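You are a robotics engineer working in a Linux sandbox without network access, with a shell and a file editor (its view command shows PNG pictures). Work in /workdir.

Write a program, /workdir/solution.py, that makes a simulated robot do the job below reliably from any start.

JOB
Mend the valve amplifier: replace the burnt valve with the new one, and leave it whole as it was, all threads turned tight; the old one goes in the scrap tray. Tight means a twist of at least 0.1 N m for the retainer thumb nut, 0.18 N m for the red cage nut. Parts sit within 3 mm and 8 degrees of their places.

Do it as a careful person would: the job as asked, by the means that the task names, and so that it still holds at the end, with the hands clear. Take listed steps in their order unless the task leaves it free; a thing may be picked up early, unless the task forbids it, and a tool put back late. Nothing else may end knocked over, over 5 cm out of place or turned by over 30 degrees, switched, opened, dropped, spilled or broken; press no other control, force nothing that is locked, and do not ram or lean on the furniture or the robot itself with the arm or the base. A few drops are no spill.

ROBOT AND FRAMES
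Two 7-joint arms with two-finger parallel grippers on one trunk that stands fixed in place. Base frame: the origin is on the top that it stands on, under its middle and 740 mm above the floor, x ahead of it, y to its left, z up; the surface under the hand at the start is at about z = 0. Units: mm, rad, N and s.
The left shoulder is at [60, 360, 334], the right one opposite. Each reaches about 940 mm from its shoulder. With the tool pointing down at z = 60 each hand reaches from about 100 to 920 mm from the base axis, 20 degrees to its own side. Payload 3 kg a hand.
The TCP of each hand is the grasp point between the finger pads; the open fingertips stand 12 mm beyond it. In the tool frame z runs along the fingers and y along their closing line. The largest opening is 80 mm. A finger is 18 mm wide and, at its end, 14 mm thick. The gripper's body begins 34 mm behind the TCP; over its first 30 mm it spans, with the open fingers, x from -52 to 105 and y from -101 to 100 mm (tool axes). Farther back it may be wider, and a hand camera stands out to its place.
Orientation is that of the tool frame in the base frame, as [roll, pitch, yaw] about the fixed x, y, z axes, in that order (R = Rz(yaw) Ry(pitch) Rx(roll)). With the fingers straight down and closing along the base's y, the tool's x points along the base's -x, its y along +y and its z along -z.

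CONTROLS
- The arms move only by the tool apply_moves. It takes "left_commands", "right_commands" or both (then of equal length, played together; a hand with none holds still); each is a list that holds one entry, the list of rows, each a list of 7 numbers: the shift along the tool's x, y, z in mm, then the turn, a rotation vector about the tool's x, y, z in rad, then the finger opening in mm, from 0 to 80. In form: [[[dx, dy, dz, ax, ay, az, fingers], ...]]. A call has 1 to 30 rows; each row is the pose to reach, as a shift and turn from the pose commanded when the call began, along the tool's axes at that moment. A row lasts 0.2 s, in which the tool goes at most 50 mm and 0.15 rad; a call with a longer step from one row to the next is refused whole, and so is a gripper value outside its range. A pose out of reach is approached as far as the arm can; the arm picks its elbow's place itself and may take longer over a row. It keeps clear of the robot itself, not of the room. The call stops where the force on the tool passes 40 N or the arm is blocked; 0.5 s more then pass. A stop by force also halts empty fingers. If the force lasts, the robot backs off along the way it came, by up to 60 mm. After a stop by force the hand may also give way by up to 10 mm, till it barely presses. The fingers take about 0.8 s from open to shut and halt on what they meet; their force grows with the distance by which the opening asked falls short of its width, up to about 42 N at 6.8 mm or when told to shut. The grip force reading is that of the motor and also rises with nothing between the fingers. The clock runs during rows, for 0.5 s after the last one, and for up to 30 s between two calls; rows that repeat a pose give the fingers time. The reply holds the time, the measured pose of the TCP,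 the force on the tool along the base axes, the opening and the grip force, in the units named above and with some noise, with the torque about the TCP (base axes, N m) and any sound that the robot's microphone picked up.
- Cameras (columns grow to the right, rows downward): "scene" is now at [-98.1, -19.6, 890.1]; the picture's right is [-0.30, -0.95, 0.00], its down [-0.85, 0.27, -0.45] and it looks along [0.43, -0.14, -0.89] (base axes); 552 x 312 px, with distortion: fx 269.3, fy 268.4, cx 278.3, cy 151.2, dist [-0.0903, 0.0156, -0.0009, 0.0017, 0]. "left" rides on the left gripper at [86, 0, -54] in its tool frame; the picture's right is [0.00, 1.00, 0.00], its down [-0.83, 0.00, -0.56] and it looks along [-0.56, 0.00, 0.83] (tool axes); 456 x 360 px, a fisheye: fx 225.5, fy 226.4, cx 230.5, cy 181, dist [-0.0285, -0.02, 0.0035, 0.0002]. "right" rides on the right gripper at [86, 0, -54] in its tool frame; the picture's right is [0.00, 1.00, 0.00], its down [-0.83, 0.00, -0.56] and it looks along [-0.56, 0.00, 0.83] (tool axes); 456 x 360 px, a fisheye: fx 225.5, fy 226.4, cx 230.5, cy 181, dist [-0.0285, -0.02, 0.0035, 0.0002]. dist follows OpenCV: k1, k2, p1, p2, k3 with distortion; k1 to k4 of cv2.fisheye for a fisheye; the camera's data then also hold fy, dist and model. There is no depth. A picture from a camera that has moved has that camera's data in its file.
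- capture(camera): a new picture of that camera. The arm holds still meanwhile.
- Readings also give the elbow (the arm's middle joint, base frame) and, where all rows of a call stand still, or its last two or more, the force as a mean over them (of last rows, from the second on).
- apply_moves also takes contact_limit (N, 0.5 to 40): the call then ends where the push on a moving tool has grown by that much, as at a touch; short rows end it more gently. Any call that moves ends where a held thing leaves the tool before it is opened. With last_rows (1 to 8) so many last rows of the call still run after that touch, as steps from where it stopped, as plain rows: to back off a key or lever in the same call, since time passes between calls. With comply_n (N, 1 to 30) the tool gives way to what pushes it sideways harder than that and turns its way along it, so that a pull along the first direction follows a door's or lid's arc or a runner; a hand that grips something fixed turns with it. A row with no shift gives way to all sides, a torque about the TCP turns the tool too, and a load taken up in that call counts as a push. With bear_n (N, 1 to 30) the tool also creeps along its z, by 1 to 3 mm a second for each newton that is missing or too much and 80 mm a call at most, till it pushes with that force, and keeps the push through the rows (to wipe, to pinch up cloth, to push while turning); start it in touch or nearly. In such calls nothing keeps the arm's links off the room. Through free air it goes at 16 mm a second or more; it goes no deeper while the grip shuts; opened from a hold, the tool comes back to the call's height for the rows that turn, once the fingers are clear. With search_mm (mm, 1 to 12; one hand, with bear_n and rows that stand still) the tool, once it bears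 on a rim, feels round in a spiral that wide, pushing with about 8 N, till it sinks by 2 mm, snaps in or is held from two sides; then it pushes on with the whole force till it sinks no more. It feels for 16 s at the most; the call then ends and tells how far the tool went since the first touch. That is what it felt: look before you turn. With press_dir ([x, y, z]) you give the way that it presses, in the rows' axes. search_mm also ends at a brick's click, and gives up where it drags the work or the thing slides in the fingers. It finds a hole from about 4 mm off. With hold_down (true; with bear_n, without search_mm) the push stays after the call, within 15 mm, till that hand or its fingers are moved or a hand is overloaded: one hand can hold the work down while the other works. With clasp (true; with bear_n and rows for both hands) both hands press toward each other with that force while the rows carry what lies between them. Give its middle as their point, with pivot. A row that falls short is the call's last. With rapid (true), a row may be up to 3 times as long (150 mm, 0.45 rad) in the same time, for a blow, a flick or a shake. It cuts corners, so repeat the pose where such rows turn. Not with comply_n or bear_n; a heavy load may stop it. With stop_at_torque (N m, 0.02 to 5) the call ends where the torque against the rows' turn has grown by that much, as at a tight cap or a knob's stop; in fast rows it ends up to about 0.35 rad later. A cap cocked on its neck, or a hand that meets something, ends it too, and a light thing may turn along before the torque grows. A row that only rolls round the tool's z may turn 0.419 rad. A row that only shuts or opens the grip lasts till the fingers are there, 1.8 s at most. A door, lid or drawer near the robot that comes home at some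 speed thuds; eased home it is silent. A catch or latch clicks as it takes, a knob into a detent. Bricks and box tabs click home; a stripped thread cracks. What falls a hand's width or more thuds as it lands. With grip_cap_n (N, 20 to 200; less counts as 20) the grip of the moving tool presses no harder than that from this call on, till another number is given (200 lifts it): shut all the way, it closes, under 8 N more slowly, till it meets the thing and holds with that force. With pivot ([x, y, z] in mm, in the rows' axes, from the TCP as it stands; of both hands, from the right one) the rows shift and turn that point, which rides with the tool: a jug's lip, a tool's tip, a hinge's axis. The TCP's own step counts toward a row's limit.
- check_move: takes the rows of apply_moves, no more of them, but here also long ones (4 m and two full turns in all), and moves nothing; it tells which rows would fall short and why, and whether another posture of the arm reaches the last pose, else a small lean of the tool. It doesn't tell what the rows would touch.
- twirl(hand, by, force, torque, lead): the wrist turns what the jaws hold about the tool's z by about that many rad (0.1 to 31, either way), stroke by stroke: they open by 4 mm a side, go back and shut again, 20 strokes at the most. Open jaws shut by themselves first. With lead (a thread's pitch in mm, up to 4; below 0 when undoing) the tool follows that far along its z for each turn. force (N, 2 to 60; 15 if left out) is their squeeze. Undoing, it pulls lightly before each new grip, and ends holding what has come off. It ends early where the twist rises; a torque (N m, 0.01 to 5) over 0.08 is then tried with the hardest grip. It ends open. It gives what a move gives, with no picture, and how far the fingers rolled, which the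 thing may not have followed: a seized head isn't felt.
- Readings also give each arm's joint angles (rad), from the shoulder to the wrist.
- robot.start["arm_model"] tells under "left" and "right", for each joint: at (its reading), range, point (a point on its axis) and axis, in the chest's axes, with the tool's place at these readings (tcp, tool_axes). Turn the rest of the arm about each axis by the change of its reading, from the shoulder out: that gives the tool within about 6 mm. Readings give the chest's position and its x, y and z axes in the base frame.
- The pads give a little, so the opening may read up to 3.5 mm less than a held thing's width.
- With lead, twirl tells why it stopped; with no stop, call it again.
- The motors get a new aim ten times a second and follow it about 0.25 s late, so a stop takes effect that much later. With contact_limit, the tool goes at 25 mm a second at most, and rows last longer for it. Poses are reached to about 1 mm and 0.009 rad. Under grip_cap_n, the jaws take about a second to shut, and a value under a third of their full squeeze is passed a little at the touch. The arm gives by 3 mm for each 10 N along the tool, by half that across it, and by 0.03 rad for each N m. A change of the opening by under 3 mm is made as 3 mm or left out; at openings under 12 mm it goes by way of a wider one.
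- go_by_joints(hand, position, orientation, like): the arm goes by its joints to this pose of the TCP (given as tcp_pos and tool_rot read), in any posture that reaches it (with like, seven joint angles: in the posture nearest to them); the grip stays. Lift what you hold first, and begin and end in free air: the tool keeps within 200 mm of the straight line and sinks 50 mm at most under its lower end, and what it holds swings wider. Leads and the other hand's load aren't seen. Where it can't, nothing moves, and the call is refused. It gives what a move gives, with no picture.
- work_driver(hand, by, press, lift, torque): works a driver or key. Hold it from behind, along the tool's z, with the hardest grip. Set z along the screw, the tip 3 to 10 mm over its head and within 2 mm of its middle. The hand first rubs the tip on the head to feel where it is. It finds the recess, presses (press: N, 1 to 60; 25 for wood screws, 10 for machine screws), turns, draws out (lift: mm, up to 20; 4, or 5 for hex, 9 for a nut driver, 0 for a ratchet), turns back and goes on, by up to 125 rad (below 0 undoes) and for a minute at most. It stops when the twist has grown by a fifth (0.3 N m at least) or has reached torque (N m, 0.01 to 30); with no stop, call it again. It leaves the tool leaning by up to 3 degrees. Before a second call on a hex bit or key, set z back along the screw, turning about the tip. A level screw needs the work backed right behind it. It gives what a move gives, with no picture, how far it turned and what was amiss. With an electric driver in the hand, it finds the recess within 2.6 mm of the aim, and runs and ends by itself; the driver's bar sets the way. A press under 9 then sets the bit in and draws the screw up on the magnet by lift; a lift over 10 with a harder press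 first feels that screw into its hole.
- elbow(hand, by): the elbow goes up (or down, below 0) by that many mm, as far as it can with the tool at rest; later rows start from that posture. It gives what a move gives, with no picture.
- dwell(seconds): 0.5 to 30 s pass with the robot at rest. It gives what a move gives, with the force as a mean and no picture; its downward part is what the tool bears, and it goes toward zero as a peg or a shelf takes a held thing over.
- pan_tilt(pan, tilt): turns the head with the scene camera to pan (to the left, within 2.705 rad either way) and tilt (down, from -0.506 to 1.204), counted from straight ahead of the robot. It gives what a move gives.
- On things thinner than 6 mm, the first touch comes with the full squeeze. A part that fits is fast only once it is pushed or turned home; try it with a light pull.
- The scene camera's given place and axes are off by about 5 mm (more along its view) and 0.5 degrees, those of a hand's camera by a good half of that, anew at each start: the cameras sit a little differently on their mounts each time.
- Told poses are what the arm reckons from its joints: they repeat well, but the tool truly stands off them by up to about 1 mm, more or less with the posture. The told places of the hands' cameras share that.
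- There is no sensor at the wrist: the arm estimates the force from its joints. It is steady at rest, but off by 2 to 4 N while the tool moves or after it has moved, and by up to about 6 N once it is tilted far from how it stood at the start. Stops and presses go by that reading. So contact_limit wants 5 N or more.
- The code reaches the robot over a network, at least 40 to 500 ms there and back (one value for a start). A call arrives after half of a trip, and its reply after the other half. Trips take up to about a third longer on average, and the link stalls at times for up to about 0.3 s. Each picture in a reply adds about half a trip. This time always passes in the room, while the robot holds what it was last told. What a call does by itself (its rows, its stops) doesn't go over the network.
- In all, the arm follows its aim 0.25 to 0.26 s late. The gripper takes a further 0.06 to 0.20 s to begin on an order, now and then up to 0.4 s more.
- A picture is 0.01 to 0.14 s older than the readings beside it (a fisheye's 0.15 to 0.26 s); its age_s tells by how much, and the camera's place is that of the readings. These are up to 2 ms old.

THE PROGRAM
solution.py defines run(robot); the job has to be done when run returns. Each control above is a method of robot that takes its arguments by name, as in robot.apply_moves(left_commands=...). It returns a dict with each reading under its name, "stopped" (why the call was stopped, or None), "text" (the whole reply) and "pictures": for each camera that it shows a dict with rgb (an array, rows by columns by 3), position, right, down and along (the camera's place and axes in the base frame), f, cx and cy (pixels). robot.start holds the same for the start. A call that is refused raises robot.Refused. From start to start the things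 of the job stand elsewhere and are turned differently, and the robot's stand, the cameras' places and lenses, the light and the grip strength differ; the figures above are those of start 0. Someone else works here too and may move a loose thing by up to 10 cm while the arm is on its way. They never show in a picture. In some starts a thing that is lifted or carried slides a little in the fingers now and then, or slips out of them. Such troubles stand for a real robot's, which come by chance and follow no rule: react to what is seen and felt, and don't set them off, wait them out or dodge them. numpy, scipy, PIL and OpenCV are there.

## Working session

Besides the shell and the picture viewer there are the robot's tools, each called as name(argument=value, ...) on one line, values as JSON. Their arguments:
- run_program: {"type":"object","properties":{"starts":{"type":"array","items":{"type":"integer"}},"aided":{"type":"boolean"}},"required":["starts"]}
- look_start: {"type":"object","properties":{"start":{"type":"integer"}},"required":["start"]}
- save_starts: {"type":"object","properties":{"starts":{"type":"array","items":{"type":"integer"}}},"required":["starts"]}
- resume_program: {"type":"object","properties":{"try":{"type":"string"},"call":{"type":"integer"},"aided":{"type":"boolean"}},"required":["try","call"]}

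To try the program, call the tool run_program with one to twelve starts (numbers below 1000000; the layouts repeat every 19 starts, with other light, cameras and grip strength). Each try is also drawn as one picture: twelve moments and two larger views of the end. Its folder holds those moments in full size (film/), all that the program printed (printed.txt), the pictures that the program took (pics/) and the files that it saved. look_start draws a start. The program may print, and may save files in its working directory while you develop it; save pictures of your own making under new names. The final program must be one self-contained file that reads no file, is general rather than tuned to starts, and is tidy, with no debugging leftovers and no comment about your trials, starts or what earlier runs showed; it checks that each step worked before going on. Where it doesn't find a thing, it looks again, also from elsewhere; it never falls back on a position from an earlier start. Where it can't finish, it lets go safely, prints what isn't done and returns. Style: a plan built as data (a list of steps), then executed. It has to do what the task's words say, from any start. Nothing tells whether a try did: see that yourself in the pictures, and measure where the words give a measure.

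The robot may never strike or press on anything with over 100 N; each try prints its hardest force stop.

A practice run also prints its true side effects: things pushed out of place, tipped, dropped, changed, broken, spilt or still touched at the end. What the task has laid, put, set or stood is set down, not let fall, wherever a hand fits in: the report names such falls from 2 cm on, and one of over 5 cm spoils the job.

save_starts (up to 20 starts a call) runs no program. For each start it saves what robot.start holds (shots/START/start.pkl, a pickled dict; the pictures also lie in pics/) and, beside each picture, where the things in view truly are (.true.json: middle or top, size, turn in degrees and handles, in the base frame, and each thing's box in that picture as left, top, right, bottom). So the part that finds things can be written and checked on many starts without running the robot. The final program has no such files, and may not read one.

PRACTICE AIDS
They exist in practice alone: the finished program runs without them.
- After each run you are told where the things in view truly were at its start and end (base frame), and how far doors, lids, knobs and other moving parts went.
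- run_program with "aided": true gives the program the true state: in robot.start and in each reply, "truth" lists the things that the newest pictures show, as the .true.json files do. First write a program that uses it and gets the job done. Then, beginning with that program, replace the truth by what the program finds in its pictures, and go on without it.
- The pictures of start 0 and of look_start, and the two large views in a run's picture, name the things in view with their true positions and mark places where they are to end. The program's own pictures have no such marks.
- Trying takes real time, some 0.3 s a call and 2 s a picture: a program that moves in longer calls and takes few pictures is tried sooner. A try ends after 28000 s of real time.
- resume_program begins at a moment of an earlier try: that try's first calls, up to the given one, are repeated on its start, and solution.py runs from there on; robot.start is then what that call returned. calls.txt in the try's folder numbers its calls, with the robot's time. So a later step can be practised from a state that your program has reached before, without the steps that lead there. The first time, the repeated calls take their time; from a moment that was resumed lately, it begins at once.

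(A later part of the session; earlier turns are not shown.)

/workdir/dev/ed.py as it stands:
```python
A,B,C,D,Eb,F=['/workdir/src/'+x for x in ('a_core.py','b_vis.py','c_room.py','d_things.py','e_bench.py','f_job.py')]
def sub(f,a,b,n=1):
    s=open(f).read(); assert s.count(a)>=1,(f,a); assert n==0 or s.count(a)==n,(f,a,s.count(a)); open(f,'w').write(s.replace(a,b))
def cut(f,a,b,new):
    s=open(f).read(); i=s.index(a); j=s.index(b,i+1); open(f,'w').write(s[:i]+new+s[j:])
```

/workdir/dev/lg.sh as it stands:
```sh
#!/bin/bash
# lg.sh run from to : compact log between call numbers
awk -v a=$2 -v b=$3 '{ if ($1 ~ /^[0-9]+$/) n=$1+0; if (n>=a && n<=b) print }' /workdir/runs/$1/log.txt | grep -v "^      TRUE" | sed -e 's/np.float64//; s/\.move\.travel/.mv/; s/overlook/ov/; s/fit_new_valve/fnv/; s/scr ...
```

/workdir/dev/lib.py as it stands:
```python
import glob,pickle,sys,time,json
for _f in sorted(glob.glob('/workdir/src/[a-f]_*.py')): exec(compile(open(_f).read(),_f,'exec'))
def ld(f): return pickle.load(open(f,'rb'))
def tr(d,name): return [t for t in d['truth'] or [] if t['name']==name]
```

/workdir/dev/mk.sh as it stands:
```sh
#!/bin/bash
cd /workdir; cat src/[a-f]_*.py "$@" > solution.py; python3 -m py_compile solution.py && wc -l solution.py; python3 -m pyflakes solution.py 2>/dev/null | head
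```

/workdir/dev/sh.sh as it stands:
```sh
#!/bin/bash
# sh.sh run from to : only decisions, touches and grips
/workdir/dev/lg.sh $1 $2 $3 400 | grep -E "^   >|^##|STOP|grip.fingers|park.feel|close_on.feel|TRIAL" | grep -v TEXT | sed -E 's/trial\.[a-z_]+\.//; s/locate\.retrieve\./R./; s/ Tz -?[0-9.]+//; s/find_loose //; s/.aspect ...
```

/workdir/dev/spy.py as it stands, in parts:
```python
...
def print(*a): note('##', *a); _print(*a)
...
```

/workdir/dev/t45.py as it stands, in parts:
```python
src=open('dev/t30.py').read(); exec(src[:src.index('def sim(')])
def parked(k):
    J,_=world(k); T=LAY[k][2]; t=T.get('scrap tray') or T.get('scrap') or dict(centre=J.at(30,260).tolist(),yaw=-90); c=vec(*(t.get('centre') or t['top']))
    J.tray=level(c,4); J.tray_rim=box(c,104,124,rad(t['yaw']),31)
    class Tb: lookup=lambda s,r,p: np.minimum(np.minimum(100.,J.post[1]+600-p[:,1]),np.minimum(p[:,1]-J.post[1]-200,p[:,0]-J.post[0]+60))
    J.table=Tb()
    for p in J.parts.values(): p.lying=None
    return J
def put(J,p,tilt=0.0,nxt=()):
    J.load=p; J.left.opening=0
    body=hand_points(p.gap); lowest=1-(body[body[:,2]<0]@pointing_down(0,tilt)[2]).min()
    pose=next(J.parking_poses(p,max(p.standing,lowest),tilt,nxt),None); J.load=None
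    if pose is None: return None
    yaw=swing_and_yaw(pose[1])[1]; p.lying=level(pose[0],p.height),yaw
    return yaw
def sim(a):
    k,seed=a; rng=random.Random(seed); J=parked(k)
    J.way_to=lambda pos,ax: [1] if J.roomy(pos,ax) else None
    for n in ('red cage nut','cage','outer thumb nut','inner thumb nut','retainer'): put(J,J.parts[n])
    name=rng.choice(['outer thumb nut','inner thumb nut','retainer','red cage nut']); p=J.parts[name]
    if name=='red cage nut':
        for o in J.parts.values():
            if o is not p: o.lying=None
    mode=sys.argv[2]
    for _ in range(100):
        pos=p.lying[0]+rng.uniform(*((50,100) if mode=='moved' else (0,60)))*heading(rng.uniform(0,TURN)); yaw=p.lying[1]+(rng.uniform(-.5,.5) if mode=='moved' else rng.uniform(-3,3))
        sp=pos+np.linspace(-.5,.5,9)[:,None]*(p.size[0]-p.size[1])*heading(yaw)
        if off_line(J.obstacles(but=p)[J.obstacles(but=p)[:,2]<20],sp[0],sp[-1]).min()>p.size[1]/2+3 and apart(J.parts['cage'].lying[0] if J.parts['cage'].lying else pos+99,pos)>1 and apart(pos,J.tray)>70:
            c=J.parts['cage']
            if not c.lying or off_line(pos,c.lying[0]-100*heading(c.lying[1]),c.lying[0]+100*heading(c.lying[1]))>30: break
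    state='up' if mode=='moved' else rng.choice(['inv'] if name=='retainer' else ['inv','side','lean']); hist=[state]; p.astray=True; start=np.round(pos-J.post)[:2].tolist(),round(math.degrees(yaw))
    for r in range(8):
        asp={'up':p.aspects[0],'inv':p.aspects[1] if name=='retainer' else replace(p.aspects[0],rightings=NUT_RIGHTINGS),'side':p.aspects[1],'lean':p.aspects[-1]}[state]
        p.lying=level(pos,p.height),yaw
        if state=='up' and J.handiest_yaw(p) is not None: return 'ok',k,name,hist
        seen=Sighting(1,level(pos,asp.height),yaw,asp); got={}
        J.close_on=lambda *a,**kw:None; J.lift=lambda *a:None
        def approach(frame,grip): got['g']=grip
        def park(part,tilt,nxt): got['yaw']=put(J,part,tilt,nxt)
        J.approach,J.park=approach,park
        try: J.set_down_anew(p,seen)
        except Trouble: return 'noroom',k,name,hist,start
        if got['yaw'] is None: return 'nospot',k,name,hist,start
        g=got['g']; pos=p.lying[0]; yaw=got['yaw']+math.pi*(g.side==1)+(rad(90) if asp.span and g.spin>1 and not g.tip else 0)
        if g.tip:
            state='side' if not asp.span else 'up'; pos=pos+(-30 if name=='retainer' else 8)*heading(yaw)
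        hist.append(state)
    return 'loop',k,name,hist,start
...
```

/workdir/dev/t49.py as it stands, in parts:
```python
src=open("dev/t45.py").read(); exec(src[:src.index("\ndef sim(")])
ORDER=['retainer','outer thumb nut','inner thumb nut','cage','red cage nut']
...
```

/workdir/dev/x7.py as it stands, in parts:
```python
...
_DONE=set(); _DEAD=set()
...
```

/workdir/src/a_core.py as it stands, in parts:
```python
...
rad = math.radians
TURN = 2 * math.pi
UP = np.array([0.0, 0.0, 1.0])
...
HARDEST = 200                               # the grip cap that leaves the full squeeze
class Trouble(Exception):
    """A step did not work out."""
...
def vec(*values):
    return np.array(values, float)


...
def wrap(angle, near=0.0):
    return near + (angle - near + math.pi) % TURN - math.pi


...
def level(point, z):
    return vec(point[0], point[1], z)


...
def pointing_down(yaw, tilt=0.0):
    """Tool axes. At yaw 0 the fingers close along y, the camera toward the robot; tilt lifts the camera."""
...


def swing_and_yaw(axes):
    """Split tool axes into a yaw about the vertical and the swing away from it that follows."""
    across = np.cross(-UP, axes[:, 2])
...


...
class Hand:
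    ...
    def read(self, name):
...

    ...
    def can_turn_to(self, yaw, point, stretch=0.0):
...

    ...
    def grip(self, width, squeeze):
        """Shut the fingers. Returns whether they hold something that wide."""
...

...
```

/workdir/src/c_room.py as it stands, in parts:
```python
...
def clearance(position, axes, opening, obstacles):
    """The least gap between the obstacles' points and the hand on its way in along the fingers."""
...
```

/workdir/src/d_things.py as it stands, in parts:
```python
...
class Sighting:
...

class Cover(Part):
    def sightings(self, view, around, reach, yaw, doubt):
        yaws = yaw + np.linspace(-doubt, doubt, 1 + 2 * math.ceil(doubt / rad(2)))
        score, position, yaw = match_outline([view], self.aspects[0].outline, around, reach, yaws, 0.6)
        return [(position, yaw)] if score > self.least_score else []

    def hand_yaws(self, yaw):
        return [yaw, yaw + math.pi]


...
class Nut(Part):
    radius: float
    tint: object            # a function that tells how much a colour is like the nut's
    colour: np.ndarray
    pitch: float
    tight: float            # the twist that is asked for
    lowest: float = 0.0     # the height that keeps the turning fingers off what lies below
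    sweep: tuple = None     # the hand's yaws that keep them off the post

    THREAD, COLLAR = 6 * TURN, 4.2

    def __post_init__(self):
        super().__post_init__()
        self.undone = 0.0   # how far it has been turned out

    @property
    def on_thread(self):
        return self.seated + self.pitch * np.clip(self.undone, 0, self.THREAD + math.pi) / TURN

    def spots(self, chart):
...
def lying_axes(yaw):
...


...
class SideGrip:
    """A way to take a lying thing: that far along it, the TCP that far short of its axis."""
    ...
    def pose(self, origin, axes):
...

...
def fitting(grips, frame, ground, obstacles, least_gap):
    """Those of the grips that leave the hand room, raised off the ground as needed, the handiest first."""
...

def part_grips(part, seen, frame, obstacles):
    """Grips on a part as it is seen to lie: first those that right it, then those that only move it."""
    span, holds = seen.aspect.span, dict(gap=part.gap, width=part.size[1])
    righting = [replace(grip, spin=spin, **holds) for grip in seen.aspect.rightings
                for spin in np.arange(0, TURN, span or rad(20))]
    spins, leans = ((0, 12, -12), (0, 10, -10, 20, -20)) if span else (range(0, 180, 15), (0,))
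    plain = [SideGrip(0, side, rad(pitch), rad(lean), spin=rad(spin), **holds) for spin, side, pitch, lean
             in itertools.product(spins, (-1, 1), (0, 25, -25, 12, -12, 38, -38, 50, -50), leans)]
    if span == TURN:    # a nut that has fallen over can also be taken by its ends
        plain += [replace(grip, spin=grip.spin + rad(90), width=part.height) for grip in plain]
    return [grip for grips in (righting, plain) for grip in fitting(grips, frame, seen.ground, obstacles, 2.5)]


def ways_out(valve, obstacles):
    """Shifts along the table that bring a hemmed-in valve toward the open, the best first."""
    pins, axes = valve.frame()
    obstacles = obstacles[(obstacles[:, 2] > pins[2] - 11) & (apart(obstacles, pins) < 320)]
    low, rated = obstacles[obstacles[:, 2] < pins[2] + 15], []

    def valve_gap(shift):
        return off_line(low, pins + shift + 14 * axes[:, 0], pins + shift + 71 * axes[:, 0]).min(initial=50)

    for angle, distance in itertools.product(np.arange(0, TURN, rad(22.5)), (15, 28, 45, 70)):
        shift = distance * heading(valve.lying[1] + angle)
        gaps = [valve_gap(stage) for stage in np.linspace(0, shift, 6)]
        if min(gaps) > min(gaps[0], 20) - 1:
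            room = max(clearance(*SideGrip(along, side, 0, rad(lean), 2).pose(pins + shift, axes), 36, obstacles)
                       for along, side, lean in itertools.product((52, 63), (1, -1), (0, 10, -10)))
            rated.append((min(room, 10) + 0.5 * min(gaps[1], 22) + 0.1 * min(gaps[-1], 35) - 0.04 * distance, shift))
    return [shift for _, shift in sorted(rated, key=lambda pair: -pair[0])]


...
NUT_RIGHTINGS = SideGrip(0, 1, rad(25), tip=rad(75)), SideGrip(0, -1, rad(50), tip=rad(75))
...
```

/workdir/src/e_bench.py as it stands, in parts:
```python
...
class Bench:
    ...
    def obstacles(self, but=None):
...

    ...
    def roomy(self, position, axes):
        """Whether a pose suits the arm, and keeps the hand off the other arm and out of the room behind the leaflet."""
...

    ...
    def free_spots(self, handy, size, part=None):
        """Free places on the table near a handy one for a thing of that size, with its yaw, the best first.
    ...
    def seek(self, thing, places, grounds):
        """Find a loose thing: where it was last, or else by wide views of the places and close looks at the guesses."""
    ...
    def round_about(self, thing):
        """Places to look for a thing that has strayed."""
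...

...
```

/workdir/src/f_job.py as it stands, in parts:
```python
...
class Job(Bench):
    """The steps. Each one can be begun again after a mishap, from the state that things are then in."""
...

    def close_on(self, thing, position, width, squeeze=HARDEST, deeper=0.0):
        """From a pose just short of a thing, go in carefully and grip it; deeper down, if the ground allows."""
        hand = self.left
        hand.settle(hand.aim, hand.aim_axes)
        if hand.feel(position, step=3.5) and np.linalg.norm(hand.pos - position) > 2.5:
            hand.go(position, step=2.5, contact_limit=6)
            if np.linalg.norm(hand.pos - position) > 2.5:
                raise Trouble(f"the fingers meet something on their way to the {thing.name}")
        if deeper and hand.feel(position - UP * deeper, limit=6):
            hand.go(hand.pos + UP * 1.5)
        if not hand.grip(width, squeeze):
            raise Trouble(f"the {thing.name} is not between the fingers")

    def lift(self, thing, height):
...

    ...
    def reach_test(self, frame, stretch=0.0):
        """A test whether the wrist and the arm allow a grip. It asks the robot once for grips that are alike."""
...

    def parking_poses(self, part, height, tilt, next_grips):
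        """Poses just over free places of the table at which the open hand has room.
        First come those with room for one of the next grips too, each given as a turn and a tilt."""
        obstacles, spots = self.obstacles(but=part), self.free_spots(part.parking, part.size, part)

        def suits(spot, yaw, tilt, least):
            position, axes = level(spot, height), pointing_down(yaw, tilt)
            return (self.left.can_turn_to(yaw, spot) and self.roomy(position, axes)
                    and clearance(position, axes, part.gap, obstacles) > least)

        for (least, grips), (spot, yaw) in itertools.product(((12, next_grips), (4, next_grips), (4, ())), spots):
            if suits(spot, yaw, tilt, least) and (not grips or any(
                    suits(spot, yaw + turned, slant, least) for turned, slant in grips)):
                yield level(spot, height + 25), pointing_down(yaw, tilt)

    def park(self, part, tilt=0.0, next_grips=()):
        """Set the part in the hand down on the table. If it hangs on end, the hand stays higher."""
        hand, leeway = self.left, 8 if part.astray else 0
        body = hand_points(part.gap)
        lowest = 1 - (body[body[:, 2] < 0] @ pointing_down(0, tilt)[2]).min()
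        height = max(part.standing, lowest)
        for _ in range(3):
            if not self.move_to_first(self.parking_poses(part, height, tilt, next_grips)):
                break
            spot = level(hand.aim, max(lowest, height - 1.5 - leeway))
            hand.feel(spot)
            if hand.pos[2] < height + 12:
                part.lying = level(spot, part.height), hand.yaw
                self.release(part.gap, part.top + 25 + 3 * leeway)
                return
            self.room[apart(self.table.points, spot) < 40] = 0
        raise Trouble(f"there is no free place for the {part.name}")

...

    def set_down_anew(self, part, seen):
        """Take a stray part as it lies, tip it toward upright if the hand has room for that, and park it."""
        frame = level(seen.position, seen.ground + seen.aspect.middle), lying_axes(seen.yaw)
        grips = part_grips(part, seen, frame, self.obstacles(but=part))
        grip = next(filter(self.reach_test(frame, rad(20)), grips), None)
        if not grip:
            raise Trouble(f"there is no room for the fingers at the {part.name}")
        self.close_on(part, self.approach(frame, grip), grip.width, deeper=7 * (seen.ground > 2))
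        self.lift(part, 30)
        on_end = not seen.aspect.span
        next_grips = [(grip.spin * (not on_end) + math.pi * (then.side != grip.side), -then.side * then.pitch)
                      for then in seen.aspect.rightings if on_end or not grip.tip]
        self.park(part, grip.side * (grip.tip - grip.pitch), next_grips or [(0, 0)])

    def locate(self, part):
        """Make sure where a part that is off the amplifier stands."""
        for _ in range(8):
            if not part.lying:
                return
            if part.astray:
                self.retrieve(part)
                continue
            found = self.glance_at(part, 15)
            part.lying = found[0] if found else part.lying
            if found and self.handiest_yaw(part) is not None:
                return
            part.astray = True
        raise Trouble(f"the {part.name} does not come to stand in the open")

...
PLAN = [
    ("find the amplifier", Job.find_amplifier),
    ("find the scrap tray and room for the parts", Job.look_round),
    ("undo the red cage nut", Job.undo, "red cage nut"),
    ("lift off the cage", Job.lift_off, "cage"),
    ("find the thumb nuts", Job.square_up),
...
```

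```bash
cd /workdir && cat > dev/t50.py <<'EOF'
src=open("dev/t45.py").read(); exec(src[:src.index("\ndef sim(")])
for k in (5,6,9,13,18):
    J=parked(k); J.way_to=lambda pos,ax: [1] if J.roomy(pos,ax) else None
    for n in ('red cage nut','cage','outer thumb nut','inner thumb nut','retainer'): put(J,J.parts[n])
    p=J.parts['retainer']; p.astray=True; asp=p.aspects[1]; obs=J.obstacles(but=p)
    yaw=put(J,p,0.0,[(0,rad(50)),(math.pi,rad(50))]); print(k,np.round(p.lying[0]-J.post),round(math.degrees(yaw)))
    good=[]
    for spot,yaw in J.free_spots(p.parking,p.size,p):
        seen=Sighting(1,level(spot,asp.height),yaw,asp); frame=level(spot,asp.middle),lying_axes(yaw)
        gs=[replace(g,spin=0,gap=48,width=36) for g in asp.rightings]
        gs=fitting(gs,frame,0,obs,2.5)
        if any(map(J.reach_test(frame,rad(20)),gs)): good.append((*np.round(spot-J.post)[:2].astype(int).tolist(),round(math.degrees(swing_and_yaw(gs[0].pose(*frame)[1])[1]))))
    print('   pick',len(good),good[:14])
    J.load=p; J.left.opening=0
    print('   drop',[(*np.round(q-J.post)[:2].astype(int).tolist(),round(math.degrees(swing_and_yaw(a)[1]))) for q,a in itertools.islice(J.parking_poses(p,60,rad(-50),()),10)]); J.load=None
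EOF
python3 dev/t50.py
```

```text
5 [205. 415.   3.] 60
   pick 31 [(25, 445, -60), (25, 475, -60), (25, 445, -30), (385, 385, 180), (385, 355, 180), (25, 445, 120), (385, 325, 180), (385, 415, -150), (25, 475, 120), (55, 415, 120), (25, 505, 120), (205, 415, -120), (235, 445, -120), (355, 385, -150)]
   drop [(25, 475, -60), (355, 325, 0), (25, 505, -60), (235, 445, 60), (355, 385, 30), (25, 385, -90), (55, 385, -90), (325, 355, -30), (55, 535, -60), (25, 535, -60)]
6 [265. 295.   3.] 0
   pick 73 [(25, 475, -90), (25, 445, -60), (25, 475, -60), (25, 505, -90), (55, 445, -60), (55, 475, -90), (25, 445, 90), (325, 295, 150), (325, 295, 180), (55, 505, -90), (25, 475, 90), (355, 295, 150), (355, 325, 180), (355, 295, 180)]
   drop [(325, 295, -30), (325, 295, 0), (355, 325, 0), (355, 295, 0), (295, 295, -30), (265, 295, 30), (325, 325, 30), (25, 505, -60), (355, 355, 30), (325, 325, 0)]
9 [265. 295.   3.] 0
   pick 61 [(25, 445, -90), (25, 445, -60), (25, 475, -60), (55, 445, -90), (55, 475, -90), (55, 445, -60), (55, 505, -90), (25, 445, -30), (355, 325, 180), (25, 415, 120), (55, 415, 120), (385, 385, 180), (385, 355, 180), (25, 445, 120)]
   drop [(355, 325, 0), (25, 445, -60), (25, 475, -60), (205, 385, 60), (25, 505, -60), (355, 355, 30), (205, 355, 60), (205, 415, 60), (55, 385, -90), (235, 445, 60)]
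13 [ 55. 475.   3.] -90
   pick 22 [(25, 475, -60), (25, 445, 120), (25, 475, 120), (25, 505, 120), (25, 445, 150), (25, 475, 150), (25, 505, 150), (25, 415, 120), (55, 445, 150), (55, 505, 120), (55, 415, 120), (25, 535, 150), (55, 475, 150), (55, 535, 120)]
   drop [(25, 445, -60), (25, 475, -60), (25, 505, -60), (25, 475, -30), (25, 505, -30), (25, 415, -60), (25, 535, -30), (55, 475, -30), (55, 535, -60), (55, 535, -30)]
18 [325. 385.   3.] 0
   pick 23 [(55, 475, -90), (25, 475, 90), (25, 445, 90), (385, 385, 180), (25, 475, 120), (25, 505, 90), (25, 505, 120), (85, 445, -90), (85, 535, -90), (55, 475, 120), (55, 505, 120), (25, 415, 90), (55, 535, 120), (85, 535, 90)]
   drop [(25, 505, -60), (355, 385, 0), (55, 385, -90), (55, 535, -60), (25, 535, -60), (85, 385, 180), (355, 325, -30), (25, 475, -90), (25, 445, -90), (25, 505, -90)]
```

```bash
cd /workdir && python3 - <<'EOF'
exec(open('dev/ed.py').read())
sub(F,'''        on_end = not seen.aspect.span
        next_grips = [(grip.spin * (not on_end) + math.pi * (then.side != grip.side), -then.side * then.pitch)
                      for then in seen.aspect.rightings if on_end or not grip.tip]
''','''        span = seen.aspect.span     # a nut on end that is tipped over still needs righting
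        turns = np.arange(0, TURN, span) + grip.spin if span else [0]
        next_grips = [(turned + math.pi * (then.side != grip.side), -then.side * then.pitch)
                      for then in seen.aspect.rightings for turned in turns if not (span and grip.tip)]
''')
EOF
time python3 dev/t45.py 6 fell | cut -c1-170
```

```text
Counter({('ok', 3): 40, ('ok', 2): 36, ('ok', 4): 17, ('loop', 9): 10, ('noroom', 1): 9, ('ok', 5): 1, ('ok', 7): 1})
('noroom', 3, 'retainer', ['inv'], ([231.0, 418.0], 14))
('noroom', 6, 'retainer', ['inv'], ([242.0, 360.0], -202))
('loop', 6, 'retainer', ['inv', 'inv', 'inv', 'inv', 'inv', 'inv', 'inv', 'inv', 'inv'], ([173.0, 340.0], -169))
('loop', 6, 'retainer', ['inv', 'inv', 'inv', 'inv', 'inv', 'inv', 'inv', 'inv', 'inv'], ([190.0, 432.0], -50))
('loop', 7, 'retainer', ['inv', 'inv', 'inv', 'inv', 'inv', 'inv', 'inv', 'inv', 'inv'], ([248.0, 414.0], 60))
('noroom', 9, 'retainer', ['inv'], ([225.0, 385.0], -76))
('noroom', 9, 'retainer', ['inv'], ([178.0, 357.0], -132))
('loop', 9, 'retainer', ['inv', 'inv', 'inv', 'inv', 'inv', 'inv', 'inv', 'inv', 'inv'], ([204.0, 386.0], -241))
('loop', 10, 'retainer', ['inv', 'inv', 'inv', 'inv', 'inv', 'inv', 'inv', 'inv', 'inv'], ([184.0, 331.0], -19))
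('noroom', 11, 'retainer', ['inv'], ([160.0, 429.0], 20))
('noroom', 12, 'retainer', ['inv'], ([185.0, 388.0], -85))
('loop', 12, 'retainer', ['inv', 'inv', 'inv', 'inv', 'inv', 'inv', 'inv', 'inv', 'inv'], ([198.0, 392.0], -229))
('loop', 13, 'retainer', ['inv', 'inv', 'inv', 'inv', 'inv', 'inv', 'inv', 'inv', 'inv'], ([175.0, 391.0], -214))
('loop', 13, 'inner thumb nut', ['inv', 'inv', 'side', 'side', 'side', 'side', 'side', 'side', 'side'], ([208.0, 404.0], 54))
('noroom', 16, 'retainer', ['inv'], ([216.0, 444.0], 27))
('noroom', 16, 'retainer', ['inv'], ([180.0, 386.0], -113))
('noroom', 17, 'retainer', ['inv'], ([193.0, 446.0], 141))
('loop', 18, 'retainer', ['inv', 'inv', 'inv', 'inv', 'inv', 'inv', 'inv', 'inv', 'inv'], ([208.0, 430.0], -62))
('loop', 18, 'retainer', ['inv', 'inv', 'inv', 'inv', 'inv', 'inv', 'inv', 'inv', 'inv'], ([218.0, 428.0], 249))
real	2m48.625s
user	4m5.798s
sys	1m8.257s
```

```bash
cd /workdir && for r in runs/0{14,16,19,20,22,23,24,31}_*; do [ -f $r/log.txt ] || continue; n=$(grep -c "^## Mishap" $r/log.txt); e=$(grep -E "^## (The amp|Not done)" $r/log.txt | cut -c4-60); echo "== ${r#runs/} $n | $e"; awk '/^[0-9]+ t[0-9]/{last=$0} /^## Mishap: (the left hand lost|the right hand lost)/{split(last,a," "); print "     ",a[1],a[3],a[5],a[6],a[7]}' $r/log.txt | head -4; done
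```

```text
== 014_start0 2 | The amplifier is mended.
      356 put_back.lower_onto.move.travel [632.9, 324.3, 196.4]
      369 put_back.lower_onto.move.travel [633.9, 325.6, 147.2]
== 014_start1 4 | Not done: plug in the new valve; put the retainer back; t
== 014_start12 0 | The amplifier is mended.
== 014_start3 4 | Not done: put the retainer back; tighten the outer thumb 
      376 put_back.lower_onto.move.travel [360.8, -66.9, 316.0]
== 014_start9 4 | Not done: plug in the new valve; put the retainer back; t
== 016_start12 0 | The amplifier is mended.
== 016_start4 0 | The amplifier is mended.
== 019_start20 0 | The amplifier is mended.
== 019_start21 1 | The amplifier is mended.
== 019_start23 0 | The amplifier is mended.
== 019_start24 0 | The amplifier is mended.
== 019_start26 0 | The amplifier is mended.
== 019_start32 0 | The amplifier is mended.
== 020_start21 0 | The amplifier is mended.
== 020_start23 2 | The amplifier is mended.
== 020_start25 0 | The amplifier is mended.
== 020_start27 4 | Not done: put the retainer back; tighten the outer thumb 
      528 put_back.take.lift [573.2, 447.5, 38.0]
== 020_start28 4 | Not done: plug in the new valve; put the retainer back; t
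== 020_start30 0 | The amplifier is mended.
== 020_start32 3 | The amplifier is mended.
== 020_start37 4 | Not done: plug in the new valve; put the retainer back; t
== 022_start23 2 | The amplifier is mended.
== 022_start26 5 | Not done: tighten the outer thumb nut; tighten the inner 
      462 do_up.start_thread.lower_onto.move [368.0, 226.7, 66.2]
== 022_start27 1 | The amplifier is mended.
== 022_start28 4 | The amplifier is mended.
      234 undo.park.move_to_first [506.7, 395.5, 78.9]
      425 put_back.take.lift [585.4, 396.0, 35.8]
      546 do_up.start_thread.lower_onto.move [508.7, 393.0, 82.2]
      569 do_up.start_thread.lower_onto.move [500.4, 373.3, 72.3]
== 022_start31 0 | The amplifier is mended.
== 022_start32 1 | The amplifier is mended.
== 022_start34 0 | The amplifier is mended.
== 022_start37 4 | Not done: plug in the new valve; put the retainer back; t
== 023_start27 0 | The amplifier is mended.
== 024_start23 2 | The amplifier is mended.
== 024_start26 0 | The amplifier is mended.
== 024_start28 0 | The amplifier is mended.
== 024_start34 1 | The amplifier is mended.
== 024_start37 4 | Not done: plug in the new valve; put the retainer back; t
== 031_start39 2 | The amplifier is mended.
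== 031_start40 0 | The amplifier is mended.
== 031_start45 1 | The amplifier is mended.
== 031_start68 0 | The amplifier is mended.
== 031_start70 0 | The amplifier is mended.
```

```bash
cd /workdir && cp -r src dev/old/src_032 && python3 - <<'EOF'
exec(open('dev/ed.py').read())
cut(D,'def part_grips(part, seen','def ways_out(','''def onward_grips(part, aspect):
    """The grips that tip a part on toward upright, or that take it from above once it is."""
    return [replace(grip, spin=spin, gap=part.gap, width=part.size[1]) for grip in aspect.rightings or [SideGrip(0, 1)]
            for spin in np.arange(0, TURN, aspect.span or rad(20))]


def plain_grips(part, aspect):
    """The grips that only move a part. A nut that has fallen over can also be taken by its ends."""
    spins, leans = ((0, 12, -12), (0, 10, -10, 20, -20)) if aspect.span else (range(0, 180, 15), (0,))
    grips = [SideGrip(0, side, rad(pitch), rad(lean), 0, part.gap, part.size[1], rad(spin)) for spin, side, pitch, lean
             in itertools.product(spins, (-1, 1), (0, 25, -25, 12, -12, 38, -38, 50, -50), leans)]
    return grips + [replace(grip, spin=grip.spin + rad(90), width=part.height) for grip in grips if aspect.span == TURN]


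''')
cut(F,'    def parking_poses(self','    def park(self','''    def parking_poses(self, part, height, tilt, lie):
        """Poses just over free places of the table at which the open hand has room. If it is known in which aspect
        the part will lie, and at which yaw from the hand's, first come those that leave room for the next grip."""
        obstacles, spots = self.obstacles(but=part), self.free_spots(part.parking, part.size, part)

        def suits(position, axes):
            return self.left.can_turn_to(swing_and_yaw(axes)[1], position) and self.roomy(position, axes)

        def way_on(spot, yaw, least):
            frame = level(spot, lie[0].middle), lying_axes(yaw + lie[1])
            grips = [grip for grip in onward_grips(part, lie[0]) if suits(*replace(grip, short=36).pose(*frame))]
            return any(suits(*grip.pose(*frame)) for grip in fitting(grips, frame, 0, obstacles, least))

        for (least, onward), (spot, yaw) in itertools.product(((12, lie), (4, lie), (4, None)), spots):
            pose = level(spot, height), pointing_down(yaw, tilt)
            if suits(*pose) and clearance(*pose, part.gap, obstacles) > least:
                if not onward or way_on(spot, yaw, least):
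                    yield pose[0] + UP * 25, pose[1]

''')
sub(F,'def park(self, part, tilt=0.0, next_grips=()):','def park(self, part, tilt=0.0, lie=None):')
sub(F,'self.parking_poses(part, height, tilt, next_grips)','self.parking_poses(part, height, tilt, lie)')
cut(F,'    def set_down_anew(self','    def locate(self','''    def set_down_anew(self, part, seen):
        """Take a stray part as it lies, tip it toward upright if the hand has room for that, and park it."""
        aspect, obstacles = seen.aspect, self.obstacles(but=part)
        frame = level(seen.position, seen.ground + aspect.middle), lying_axes(seen.yaw)
        grips = [grip for kind in (onward_grips, plain_grips)
                 for grip in fitting(kind(part, aspect), frame, seen.ground, obstacles, 2.5)]
        grip = next(filter(self.reach_test(frame, rad(20)), grips), None)
        if not grip:
            raise Trouble(f"there is no room for the fingers at the {part.name}")
        self.close_on(part, self.approach(frame, grip), grip.width, deeper=7 * (seen.ground > 2))
        self.lift(part, 30)
        turned = math.pi * (grip.side > 0) + grip.spin * (not grip.tip)
        if grip.tip:    # a nut that is upside down first comes to lie on its side
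            aspect = part.aspects[0 if aspect.span else 1]
        self.park(part, grip.side * (grip.tip - grip.pitch), (aspect, turned))

''')
s=open('dev/t45.py').read()
s=s.replace("def put(J,p,tilt=0.0,nxt=()):","def put(J,p,tilt=0.0,nxt=None):").replace("yaw=got['yaw']+math.pi*(g.side==1)+(rad(90) if asp.span and g.spin>1 and not g.tip else 0)","yaw=got['yaw']+math.pi*(g.side==1)+g.spin*(not g.tip)")
s=s.replace("min()>p.size[1]/2+3 and","min()>p.size[1]/2+12 and")
open('dev/t45.py','w').write(s)
EOF
python3 - <<'EOF'
exec(open('/workdir/dev/lib.py').read())
for side in (1,-1):
    g=SideGrip(0,side,rad(20),0,spin=rad(30)); hy=swing_and_yaw(g.pose(vec(0,0,0),lying_axes(rad(10)))[1])[1]
    print(side,math.degrees(wrap(hy+math.pi*(side>0)+g.spin)))
EOF
time python3 dev/t45.py 6 fell | cut -c1-170
```

```text
1 9.99999999999999
-1 9.99999999999999
Counter({('ok', 3): 49, ('ok', 2): 38, ('ok', 4): 15, ('noroom', 1): 6, ('loop', 9): 5, ('ok', 5): 1})
('noroom', 3, 'retainer', ['inv'], ([231.0, 418.0], 14))
('loop', 7, 'retainer', ['inv', 'inv', 'inv', 'inv', 'inv', 'inv', 'inv', 'inv', 'inv'], ([248.0, 414.0], 60))
('noroom', 9, 'retainer', ['inv'], ([225.0, 385.0], -76))
('noroom', 9, 'retainer', ['inv'], ([178.0, 357.0], -132))
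('loop', 11, 'inner thumb nut', ['inv', 'side', 'side', 'side', 'side', 'side', 'side', 'side', 'side'], ([216.0, 424.0], 186))
('loop', 11, 'retainer', ['inv', 'inv', 'inv', 'inv', 'inv', 'inv', 'inv', 'inv', 'inv'], ([187.0, 416.0], -70))
('noroom', 12, 'retainer', ['inv'], ([185.0, 388.0], -85))
('noroom', 16, 'retainer', ['inv'], ([216.0, 444.0], 27))
('noroom', 17, 'retainer', ['inv'], ([193.0, 446.0], 141))
('loop', 18, 'retainer', ['inv', 'inv', 'inv', 'inv', 'inv', 'inv', 'inv', 'inv', 'inv'], ([208.0, 430.0], -62))
('loop', 18, 'retainer', ['inv', 'inv', 'inv', 'inv', 'inv', 'inv', 'inv', 'inv', 'inv'], ([218.0, 428.0], 249))
real	1m57.527s
user	2m56.830s
sys	0m39.132s
```

```bash
cd /workdir && python3 - <<'EOF'
exec(open('dev/ed.py').read())
cut(D,'def plain_grips(part, aspect):','def ways_out(','''def plain_grips(part, aspect):
    """The grips that only move a part. A nut that has fallen over can also be taken by its ends."""
    spins, leans = ((0, 12, -12), (0, 10, -10, 20, -20)) if aspect.span else (range(0, 180, 15), (0,))
    grips = [SideGrip(along, side, rad(pitch), rad(lean), 0, part.gap, part.size[1], rad(spin))
             for along, spin, side, pitch, lean in itertools.product(
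                 part.grip_places, spins, (-1, 1), (0, 25, -25, 12, -12, 38, -38, 50, -50), leans)]
    return grips + [replace(grip, spin=grip.spin + rad(90), width=part.height) for grip in grips if aspect.span == TURN]


''')
sub(D,'''class Cover(Part):
    def sightings''','''class Cover(Part):
    grip_places = (0, 20, -20)

    def sightings''')
sub(D,'''    THREAD, COLLAR = 6 * TURN, 4.2
''','''    THREAD, COLLAR = 6 * TURN, 4.2
    grip_places = (0,)
''')
EOF
python3 dev/t45.py 6 fell | cut -c1-170 | grep -v loop
cat > dev/x7a.py <<'EOF'
PLAN[:]=[('resume',resume,'/workdir/runs/031_start39/s0283.pkl'),
 ('t',trial,tip_drop,'inner thumb nut',50,90),
 ('t',trial,tip_drop,'outer thumb nut',35,120),
 ('t',trial,tip_drop,'red cage nut',50,90),
 ('t',trial,tip_drop,'retainer',50,90),
 ('end',Job.draw_back)]
EOF
dev/mk.sh dev/spy.py dev/x7.py dev/x7a.py
```

```text
('noroom', 16, 'retainer', ['inv'], ([216.0, 444.0], 27))
('noroom', 17, 'retainer', ['inv'], ([193.0, 446.0], 141))
2001 solution.py
```

resume_program(try="031_start39", call=283, aided=true)

```text
start 39: the program ran to its end; ended at 1010 s after 287 calls; force stops 0; side effects: none; picture: runs/033_start39/film.png
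truly, at the start (base frame, mm): valve cage middle [254.0, 112.0, 107.0], turned -90.0 degrees; new valve middle [226.0, -117.0, 15.0], turned 110.0 degrees; red cage nut middle [254.0, 112.0, 170.0], turned -90.0 degrees; burnt valve middle [254.0, 47.0, 96.0], turned -90.0 degrees; scrap top [265.0, 389.0, 4.0], turned -87.0 degrees; leaflet middle [517.0, 113.0, 133.0], turned -94.0 degrees; red bar magnet middle [371.0, -233.0, 13.0], turned -90.0 degrees
truly, at the end (base frame, mm): valve retainer middle [444.0, 563.0, 5.0], turned -92.0 degrees; valve cage middle [495.0, 650.0, 55.0], turned 0.0 degrees; new valve middle [226.0, -117.0, 15.0], turned 110.0 degrees; retainer thumb nut middle [518.0, 498.0, 7.0], turned -67.0 degrees; retainer thumb nut middle [361.0, 497.0, 7.0], turned 112.0 degrees; red cage nut middle [187.0, 747.0, 13.0], turned 154.0 degrees; burnt valve middle [263.0, 379.0, 19.0], turned -2.0 degrees; scrap top [265.0, 389.0, 4.0], turned -87.0 degrees; black coil middle [306.0, -725.0, 15.0], turned -90.0 degrees; cream coil middle [364.0, -725.0, 15.0], turned -90.0 degrees; control plate middle [246.0, 785.0, 16.0], turned 0.0 degrees; pole piece board middle [286.0, -725.0, 9.0], turned -90.0 degrees; leaflet middle [570.0, -510.0, 133.0], turned -90.0 degrees; scrap tray middle [265.0, 389.0, 15.0], turned -87.0 degrees
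truly, parts that move: valve amplifier volume knob turns from 0 (shut) to 300 (open) degrees: 0 at the start, 0 to 0 on the way, 0 at the end; valve amplifier tone knob turns from 0 (shut) to 300 (open) degrees: 0 at the start, 0 to 0 on the way, 0 at the end
Mishap: stopped in row 7 (left hand): the arm was blocked; the commanded pose is now the measured one.
RESULT tip_drop inner thumb nut (50, 90) True calls 1 25 believed [517.9, 498.4, 13.5] true [([518.0, 498.0, 7.0], 0, -67)]
Mishap: TEST drop.
RESULT tip_drop outer thumb nut (35, 120) True calls 26 85 believed [359.7, 497.2, 13.5] true [([361.0, 497.0, 7.0], 0, 112)]
Mishap: TEST drop.
Mishap: the fingers meet something on their way to the red cage nut.
Mishap: the fingers meet something on their way to the red cage nut.
Mishap: the fingers meet something on their way to the red cage nut.
RESULT tip_drop red cage nut (50, 90) False calls 86 223 believed [186.9, 748.3, 17.3] true [([187.0, 747.0, 13.0], 89, 154)]
Mishap: TEST drop.
RESULT tip_drop retainer (50, 90) True calls 224 285 believed [442.4, 562.8, 3.0] true [([444.0, 563.0, 5.0], 0, -92)]
The amplifier is mended.
```

```bash
cd /workdir && bash dev/lg.sh 033_start39 1 12 210; bash dev/sh.sh 033_start39 26 287 170
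```

```text
1 t536 resume.swing_to R [300.4 -600.0 399.9] yaw -0 F [-0.4 0.6 0.2] Tz -0.06 w 80.0 0.1   
      TEXT 
STEP 1 resume /workdir/runs/031_start39/s0283.pkl True
TRIAL tip_drop inner thumb nut (50 90)
3 t541 trial.tip_drop.locate.glance_at.ov.move_to_first L [519.9 427.7 120.9] yaw -90 tilt 15 F [0.4 -0.6 -1.4] Tz 0.07 w 44.0 0.1   
      TEXT left joints allow a turn about the tool's z of: [2.269 -4.363]
4 trial.tip_drop.locate.glance_at.ov._limited PIC left [519.0 497.0 195.0]
   > sightings ('inner thumb nut' [[520.2 496.4 13.5]])
6 t545 trial.tip_drop.take.move L [520.6 496.3 33.5] yaw -90 F [1.4 0.2 -0.4] Tz 0.32 w 28.0 0.1   
7 trial.tip_drop.take._limited PIC left [520.0 583.0 88.0]
   > sightings ('inner thumb nut' [[520.6 497.0 13.5]])
8 t546 trial.tip_drop.take.close_on.settle L [520.4 496.4 33.9] yaw -90 F [0.8 -0.8 -0.8] Tz 0.34 w 28.0 0.0   
9 t548 trial.tip_drop.take.close_on.feel L [520.5 496.4 18.6] yaw -90 F [-0.5 -0.5 -1.5] Tz 0.42 w 28.0 0.1 CL8  
10 t549 trial.tip_drop.take.close_on.grip.fingers L [520.5 496.5 18.6] yaw -90 F [-0.3 -0.5 -1.6] Tz 0.44 w 16.0 39.3 cap200  
11 t551 trial.tip_drop.take.lift L [520.5 496.6 43.8] yaw -90 F [0.4 -0.7 -2.0] Tz 0.17 w 16.0 39.2   
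12 t554 trial.tip_drop L [521.0 497.0 89.5] yaw -90 tilt 48 F [0.5 1.8 -2.2] Tz 0.33 w 16.0 39.0  STOP row 7 the arm was blocked
      TEXT left joints allow a turn about the tool's z of: [2.967 -4.189] | the left wrist leant on something up to 11 N | stops so far: 1 | stopped in row 7 the arm was blocked
## Mishap: stopped in row 7 the arm was blocked
## RESULT tip_drop inner (50 90) True calls 1 25 believed [517.9 498.4 13.5] true [([518.0 498.0 7.0] 0 -67)]
TRIAL tip_drop outer (35 120)
   > sightings ('outer' [[393.7 496.8 13.5]])
   > sightings ('outer' [[393.9 497.9 13.5]])
35 t592 take.close_on.feel L [393.4 496.7 17.8] yaw -90 F [0.1 -1.7 -0.9] w 27.7 0.0 CL8  
36 t593 take.close_on.grip.fingers L [393.4 496.7 17.8] yaw -90 F [0.2 -1.9 -0.8] w 16.0 39.1 cap200  
## Mishap: TEST drop.
   > ('outer' 40 (0.95) [393.4 501.5 13.0] 272 a2 g0.0)
   > ('outer' 4 (0.93) [393.3 501.5 13.0] 274 a2 g0.0)
   > approach (0 1 0 0 (4.6) 0)
57 t623 R.set_down_anew.close_on.feel L [392.9 502.0 13.9] yaw 94 F [1.6 -1.7 0.0] w 28.0 0.0 CL8  
58 t624 R.set_down_anew.close_on.grip.fingers L [392.8 501.9 13.8] yaw 94 F [1.8 -1.8 -0.3] w 16.0 38.9 cap200  
62 t636 R.set_down_anew.park.feel L [364.3 497.1 15.4] yaw 0 tilt 43 F [3.0 -3.5 0.7] w 16.0 39.1 CL8 STOP row 13 touch
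   > ('outer' 40 (0.98) [359.9 497.5 13.5] 2 a0 g0.0)
   > ('outer' 4 (0.94) [359.9 497.6 13.5] 1 a0 g0.0)
   > sightings ('outer' [[359.8 498.0 13.5]])
   > shows_collar False
   > sightings ('outer' [[359.7 497.2 13.5]])
   > sightings ('outer' [[359.7 497.2 13.5]])
## RESULT tip_drop outer (35 120) True calls 26 85 believed [359.7 497.2 13.5] true [([361.0 497.0 7.0] 0 112)]
TRIAL tip_drop red (50 90)
   > sightings ('red' [[382.1 588.4 17.3]])
   > ('red' 40 (0.97) [382.5 588.0 17.3] 2 a0 g0.0)
   > ('red' 4 (0.87) [382.5 588.0 17.3] 1 a0 g0.0)
   > sightings ('red' [[381.9 588.5 17.3]])
   > shows_collar False
   > approach (0 1 25 0 (6.8) 90)
108 t700 R.set_down_anew.close_on.feel L [382.5 588.4 17.5] yaw 91 tilt 25 F [0.6 -2.2 -2.3] w 38.1 0.1 CL8  
109 t702 R.set_down_anew.close_on.grip.fingers L [382.6 588.3 17.4] yaw 91 tilt 25 F [0.5 -2.2 -2.4] w 26.9 39.2 cap200  
113 t714 R.set_down_anew.park.feel L [291.5 618.0 17.0] yaw -30 tilt 25 F [-0.9 -0.3 -0.4] w 26.9 39.2 CL8 STOP row 12 touch
   > ('red' 40 (0.98) [291.1 617.4 17.3] 2 a0 g0.0)
   > ('red' 4 (0.91) [291.1 617.7 17.3] 0 a0 g0.0)
   > sightings ('red' [[290.5 618.0 17.3]])
   > shows_collar False
   > sightings ('red' [[290.9 618.0 17.3]])
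   > sightings ('red' [[290.9 618.0 17.3]])
   > sightings ('red' [[290.4 618.7 17.3]])
140 t754 take.close_on.feel L [291.0 618.1 14.7] yaw -30 F [-1.0 -2.5 0.2] w 37.8 0.1 CL8  
141 t756 take.close_on.grip.fingers L [291.0 618.0 14.7] yaw -30 F [-1.0 -2.5 0.3] w 26.9 39.3 cap200  
## Mishap: TEST drop.
   > ('red' 40 (-0.15) [270.5 579.5 13.4] 191 a1 g0.0)
   > ('red' 4 (-0.17) [274.7 578.4 13.4] 189 a1 g0.0)
   > ('red' 160 (0.64) [187.7 746.5 17.3] 3 a0 g0.0)
   > ('red' 40 (0.76) [186.8 749.1 17.3] 0 a0 g0.0)
   > ('red' 4 (0.66) [186.7 748.3 13.4] 64 a1 g0.0)
   > approach (0 1 25 0 (4.1) 0)
182 t834 R.set_down_anew.close_on.feel L [187.8 750.3 22.9] yaw -116 tilt 25 F [1.9 -1.8 0.8] w 38.1 0.0 CL8 STOP row 10 touch
183 t835 R.set_down_anew.close_on L [187.7 750.4 22.9] yaw -116 tilt 25 F [1.0 -1.8 0.5] w 38.1 0.2 CL6 STOP row 2 touch
## Mishap: the fingers meet something on their way to the red.
   > ('red' 40 (0.71) [186.9 749.1 17.3] 4 a0 g0.0)
   > ('red' 4 (0.68) [186.6 747.9 13.4] 65 a1 g0.0)
   > approach (0 1 25 0 (4.1) 0)
202 t867 R.set_down_anew.close_on.feel L [187.5 750.4 22.8] yaw -116 tilt 25 F [2.1 -1.1 1.0] w 38.1 0.4 CL8 STOP row 10 touch
203 t868 R.set_down_anew.close_on L [187.4 750.2 22.8] yaw -116 tilt 25 F [3.6 -3.4 0.3] w 38.1 0.1 CL6 STOP row 3 touch
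## Mishap: the fingers meet something on their way to the red.
   > ('red' 40 (0.69) [186.8 749.6 17.3] -3 a0 g0.0)
   > ('red' 4 (0.63) [186.9 748.3 13.4] 63 a1 g0.0)
   > approach (0 1 25 0 (4.1) 0)
220 t893 R.set_down_anew.close_on.feel L [188.1 750.6 22.8] yaw -117 tilt 25 F [1.5 -2.4 1.3] w 38.1 0.1 CL8 STOP row 10 touch
221 t894 R.set_down_anew.close_on L [188.1 750.6 22.8] yaw -117 tilt 25 F [2.1 -2.4 0.0] w 38.1 0.0 CL6 STOP row 2 touch
## Mishap: the fingers meet something on their way to the red.
## RESULT tip_drop red (50 90) False calls 86 223 believed [186.9 748.3 17.3] true [([187.0 747.0 13.0] 89 154)]
TRIAL tip_drop retainer (50 90)
   > sightings ('retainer' [([456.4 497.6 3.0] -90.2)])
   > sightings ('retainer' [([455.2 498.2 3.0] -91.0)])
233 t909 take.close_on.feel L [456.0 497.5 13.7] yaw -90 F [1.4 -1.3 -0.2] w 47.0 0.0 CL8  
234 t911 take.close_on.grip.fingers L [456.0 497.5 13.9] yaw -90 F [0.9 -1.6 -0.5] w 35.0 38.5 cap200  
## Mishap: TEST drop.
   > ('retainer' 40 (0.18) [442.9 538.0 3.0] 87 a0 g0.0)
   > ('retainer' 4 (0.16) [442.0 536.7 3.0] 85 a0 g0.0)
   > ('retainer' 160 (0.36) [316.9 407.1 48.0] 94 a0 g45.0)
   > ('retainer' 40 (0.39) [307.2 391.1 56.0] 92 a0 g53.0)
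   > ('retainer' 4 (0.36) [306.5 388.8 56.0] 92 a0 g53.0)
   > ('retainer' 160 (0.34) [442.3 560.3 10.5] 89 a0 g7.5)
   > ('retainer' 40 (0.57) [442.6 562.7 3.0] 89 a0 g0.0)
   > ('retainer' 4 (0.56) [442.6 562.5 3.0] 89 a0 g0.0)
   > sightings ('retainer' [([442.0 562.7 3.0] -91.1)])
   > sightings ('retainer' [([442.4 562.8 3.0] -91.0)])
## RESULT tip_drop retainer (50 90) True calls 224 285 believed [442.4 562.8 3.0] true [([444.0 563.0 5.0] 0 -92)]
## The amplifier is mended.
```

```bash
cd /workdir && python3 - <<'EOF'
exec(open('dev/ed.py').read())
sub(F,'''    def close_on(self, thing, position, width, squeeze=HARDEST, deeper=0.0):
        """From a pose just short of a thing, go in carefully and grip it; deeper down, if the ground allows."""''','''    def close_on(self, thing, position, width, squeeze=HARDEST, slack=2.5, deeper=0.0):
        """From a pose just short of a thing, go in carefully and grip it.
        The hand may end short of the place by the slack, and goes deeper down if the ground allows."""''')
sub(F,'''            if np.linalg.norm(hand.pos - position) > 2.5:
                raise Trouble(f"the fingers meet''','''            if np.linalg.norm(hand.pos - position) > slack:
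                raise Trouble(f"the fingers meet''')
sub(F,'grip.width, deeper=7','grip.width, slack=8, deeper=7')
EOF
cat > dev/x7a.py <<'EOF'
def upset(self,name):
    part=self.parts[name]
    if name not in _DONE:
        _DONE.add(name); part.astray=True
        seen=self.seek(part,self.round_about(part),self.GROUNDS)
        seen.aspect=part.aspects[1] if name=='retainer' else replace(seen.aspect,rightings=NUT_RIGHTINGS)
        self.set_down_anew(part,seen)
    self.locate(part)
PLAN[:]=[('resume',resume,'/workdir/runs/031_start39/s0283.pkl'),
 ('t',trial,upset,'inner thumb nut'),
 ('t',trial,upset,'retainer'),
 ('t',trial,upset,'red cage nut'),
 ('end',Job.draw_back)]
EOF
dev/mk.sh dev/spy.py dev/x7.py dev/x7a.py
```

```text
2009 solution.py
```

resume_program(try="031_start39", call=283, aided=true)

```text
start 39: the program ran to its end; ended at 771 s after 815 calls; force stops 0; side effects: va nut is still touched; picture: runs/034_start39/film.png
truly, at the start (base frame, mm): valve cage middle [254.0, 112.0, 107.0], turned -90.0 degrees; new valve middle [226.0, -117.0, 15.0], turned 110.0 degrees; red cage nut middle [254.0, 112.0, 170.0], turned -90.0 degrees; burnt valve middle [254.0, 47.0, 96.0], turned -90.0 degrees; scrap top [265.0, 389.0, 4.0], turned -87.0 degrees; leaflet middle [517.0, 113.0, 133.0], turned -94.0 degrees; red bar magnet middle [371.0, -233.0, 13.0], turned -90.0 degrees
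truly, at the end (base frame, mm): valve retainer middle [457.0, 498.0, 5.0], turned -90.0 degrees; valve cage middle [490.0, 652.0, 55.0], turned 0.0 degrees; new valve middle [226.0, -117.0, 15.0], turned 110.0 degrees; retainer thumb nut middle [368.0, 539.0, 161.0], turned -180.0 degrees; retainer thumb nut middle [395.0, 497.0, 7.0], turned -156.0 degrees; red cage nut middle [384.0, 588.0, 9.0], turned -140.0 degrees; burnt valve middle [263.0, 379.0, 19.0], turned -2.0 degrees; scrap top [265.0, 389.0, 4.0], turned -87.0 degrees; scrap tray middle [265.0, 389.0, 15.0], turned -87.0 degrees; control plate middle [246.0, 785.0, 16.0], turned 0.0 degrees; small parts board middle [191.0, 845.0, 10.0], turned -90.0 degrees; black coil middle [306.0, -725.0, 15.0], turned -90.0 degrees; cream coil middle [364.0, -725.0, 15.0], turned -90.0 degrees; valve amplifier volume knob middle [203.0, 172.0, 32.0], turned to 0.0 degrees (shut 0.0, open 300.0); pole piece board middle [286.0, -725.0, 9.0], turned -90.0 degrees; leaflet middle [570.0, -510.0, 133.0], turned -90.0 degrees
truly, parts that move: valve amplifier volume knob turns from 0 (shut) to 300 (open) degrees: 0 at the start, 0 to 0 on the way, 0 at the end; valve amplifier tone knob turns from 0 (shut) to 300 (open) degrees: 0 at the start, 0 to 0 on the way, 0 at the end
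Mishap: stopped in row 26 (left hand): the arm was blocked; the commanded pose is now the measured one.
Mishap while freeing the hands: there is no free place for the inner thumb nut.
Mishap while freeing the hands: there is no free place for the inner thumb nut.
RESULT upset inner thumb nut () False calls 1 181 believed [520.2, 496.7, 13.5] true [([368.0, 539.0, 59.0], 75, -180)]
Mishap: there is no free place for the inner thumb nut.
Mishap while freeing the hands: there is no free place for the inner thumb nut.
Mishap while freeing the hands: there is no free place for the inner thumb nut.
Mishap: the left arm falls short.
Mishap while freeing the hands: there is no free place for the inner thumb nut.
Mishap while freeing the hands: there is no free place for the inner thumb nut.
Not done: t; t.
```

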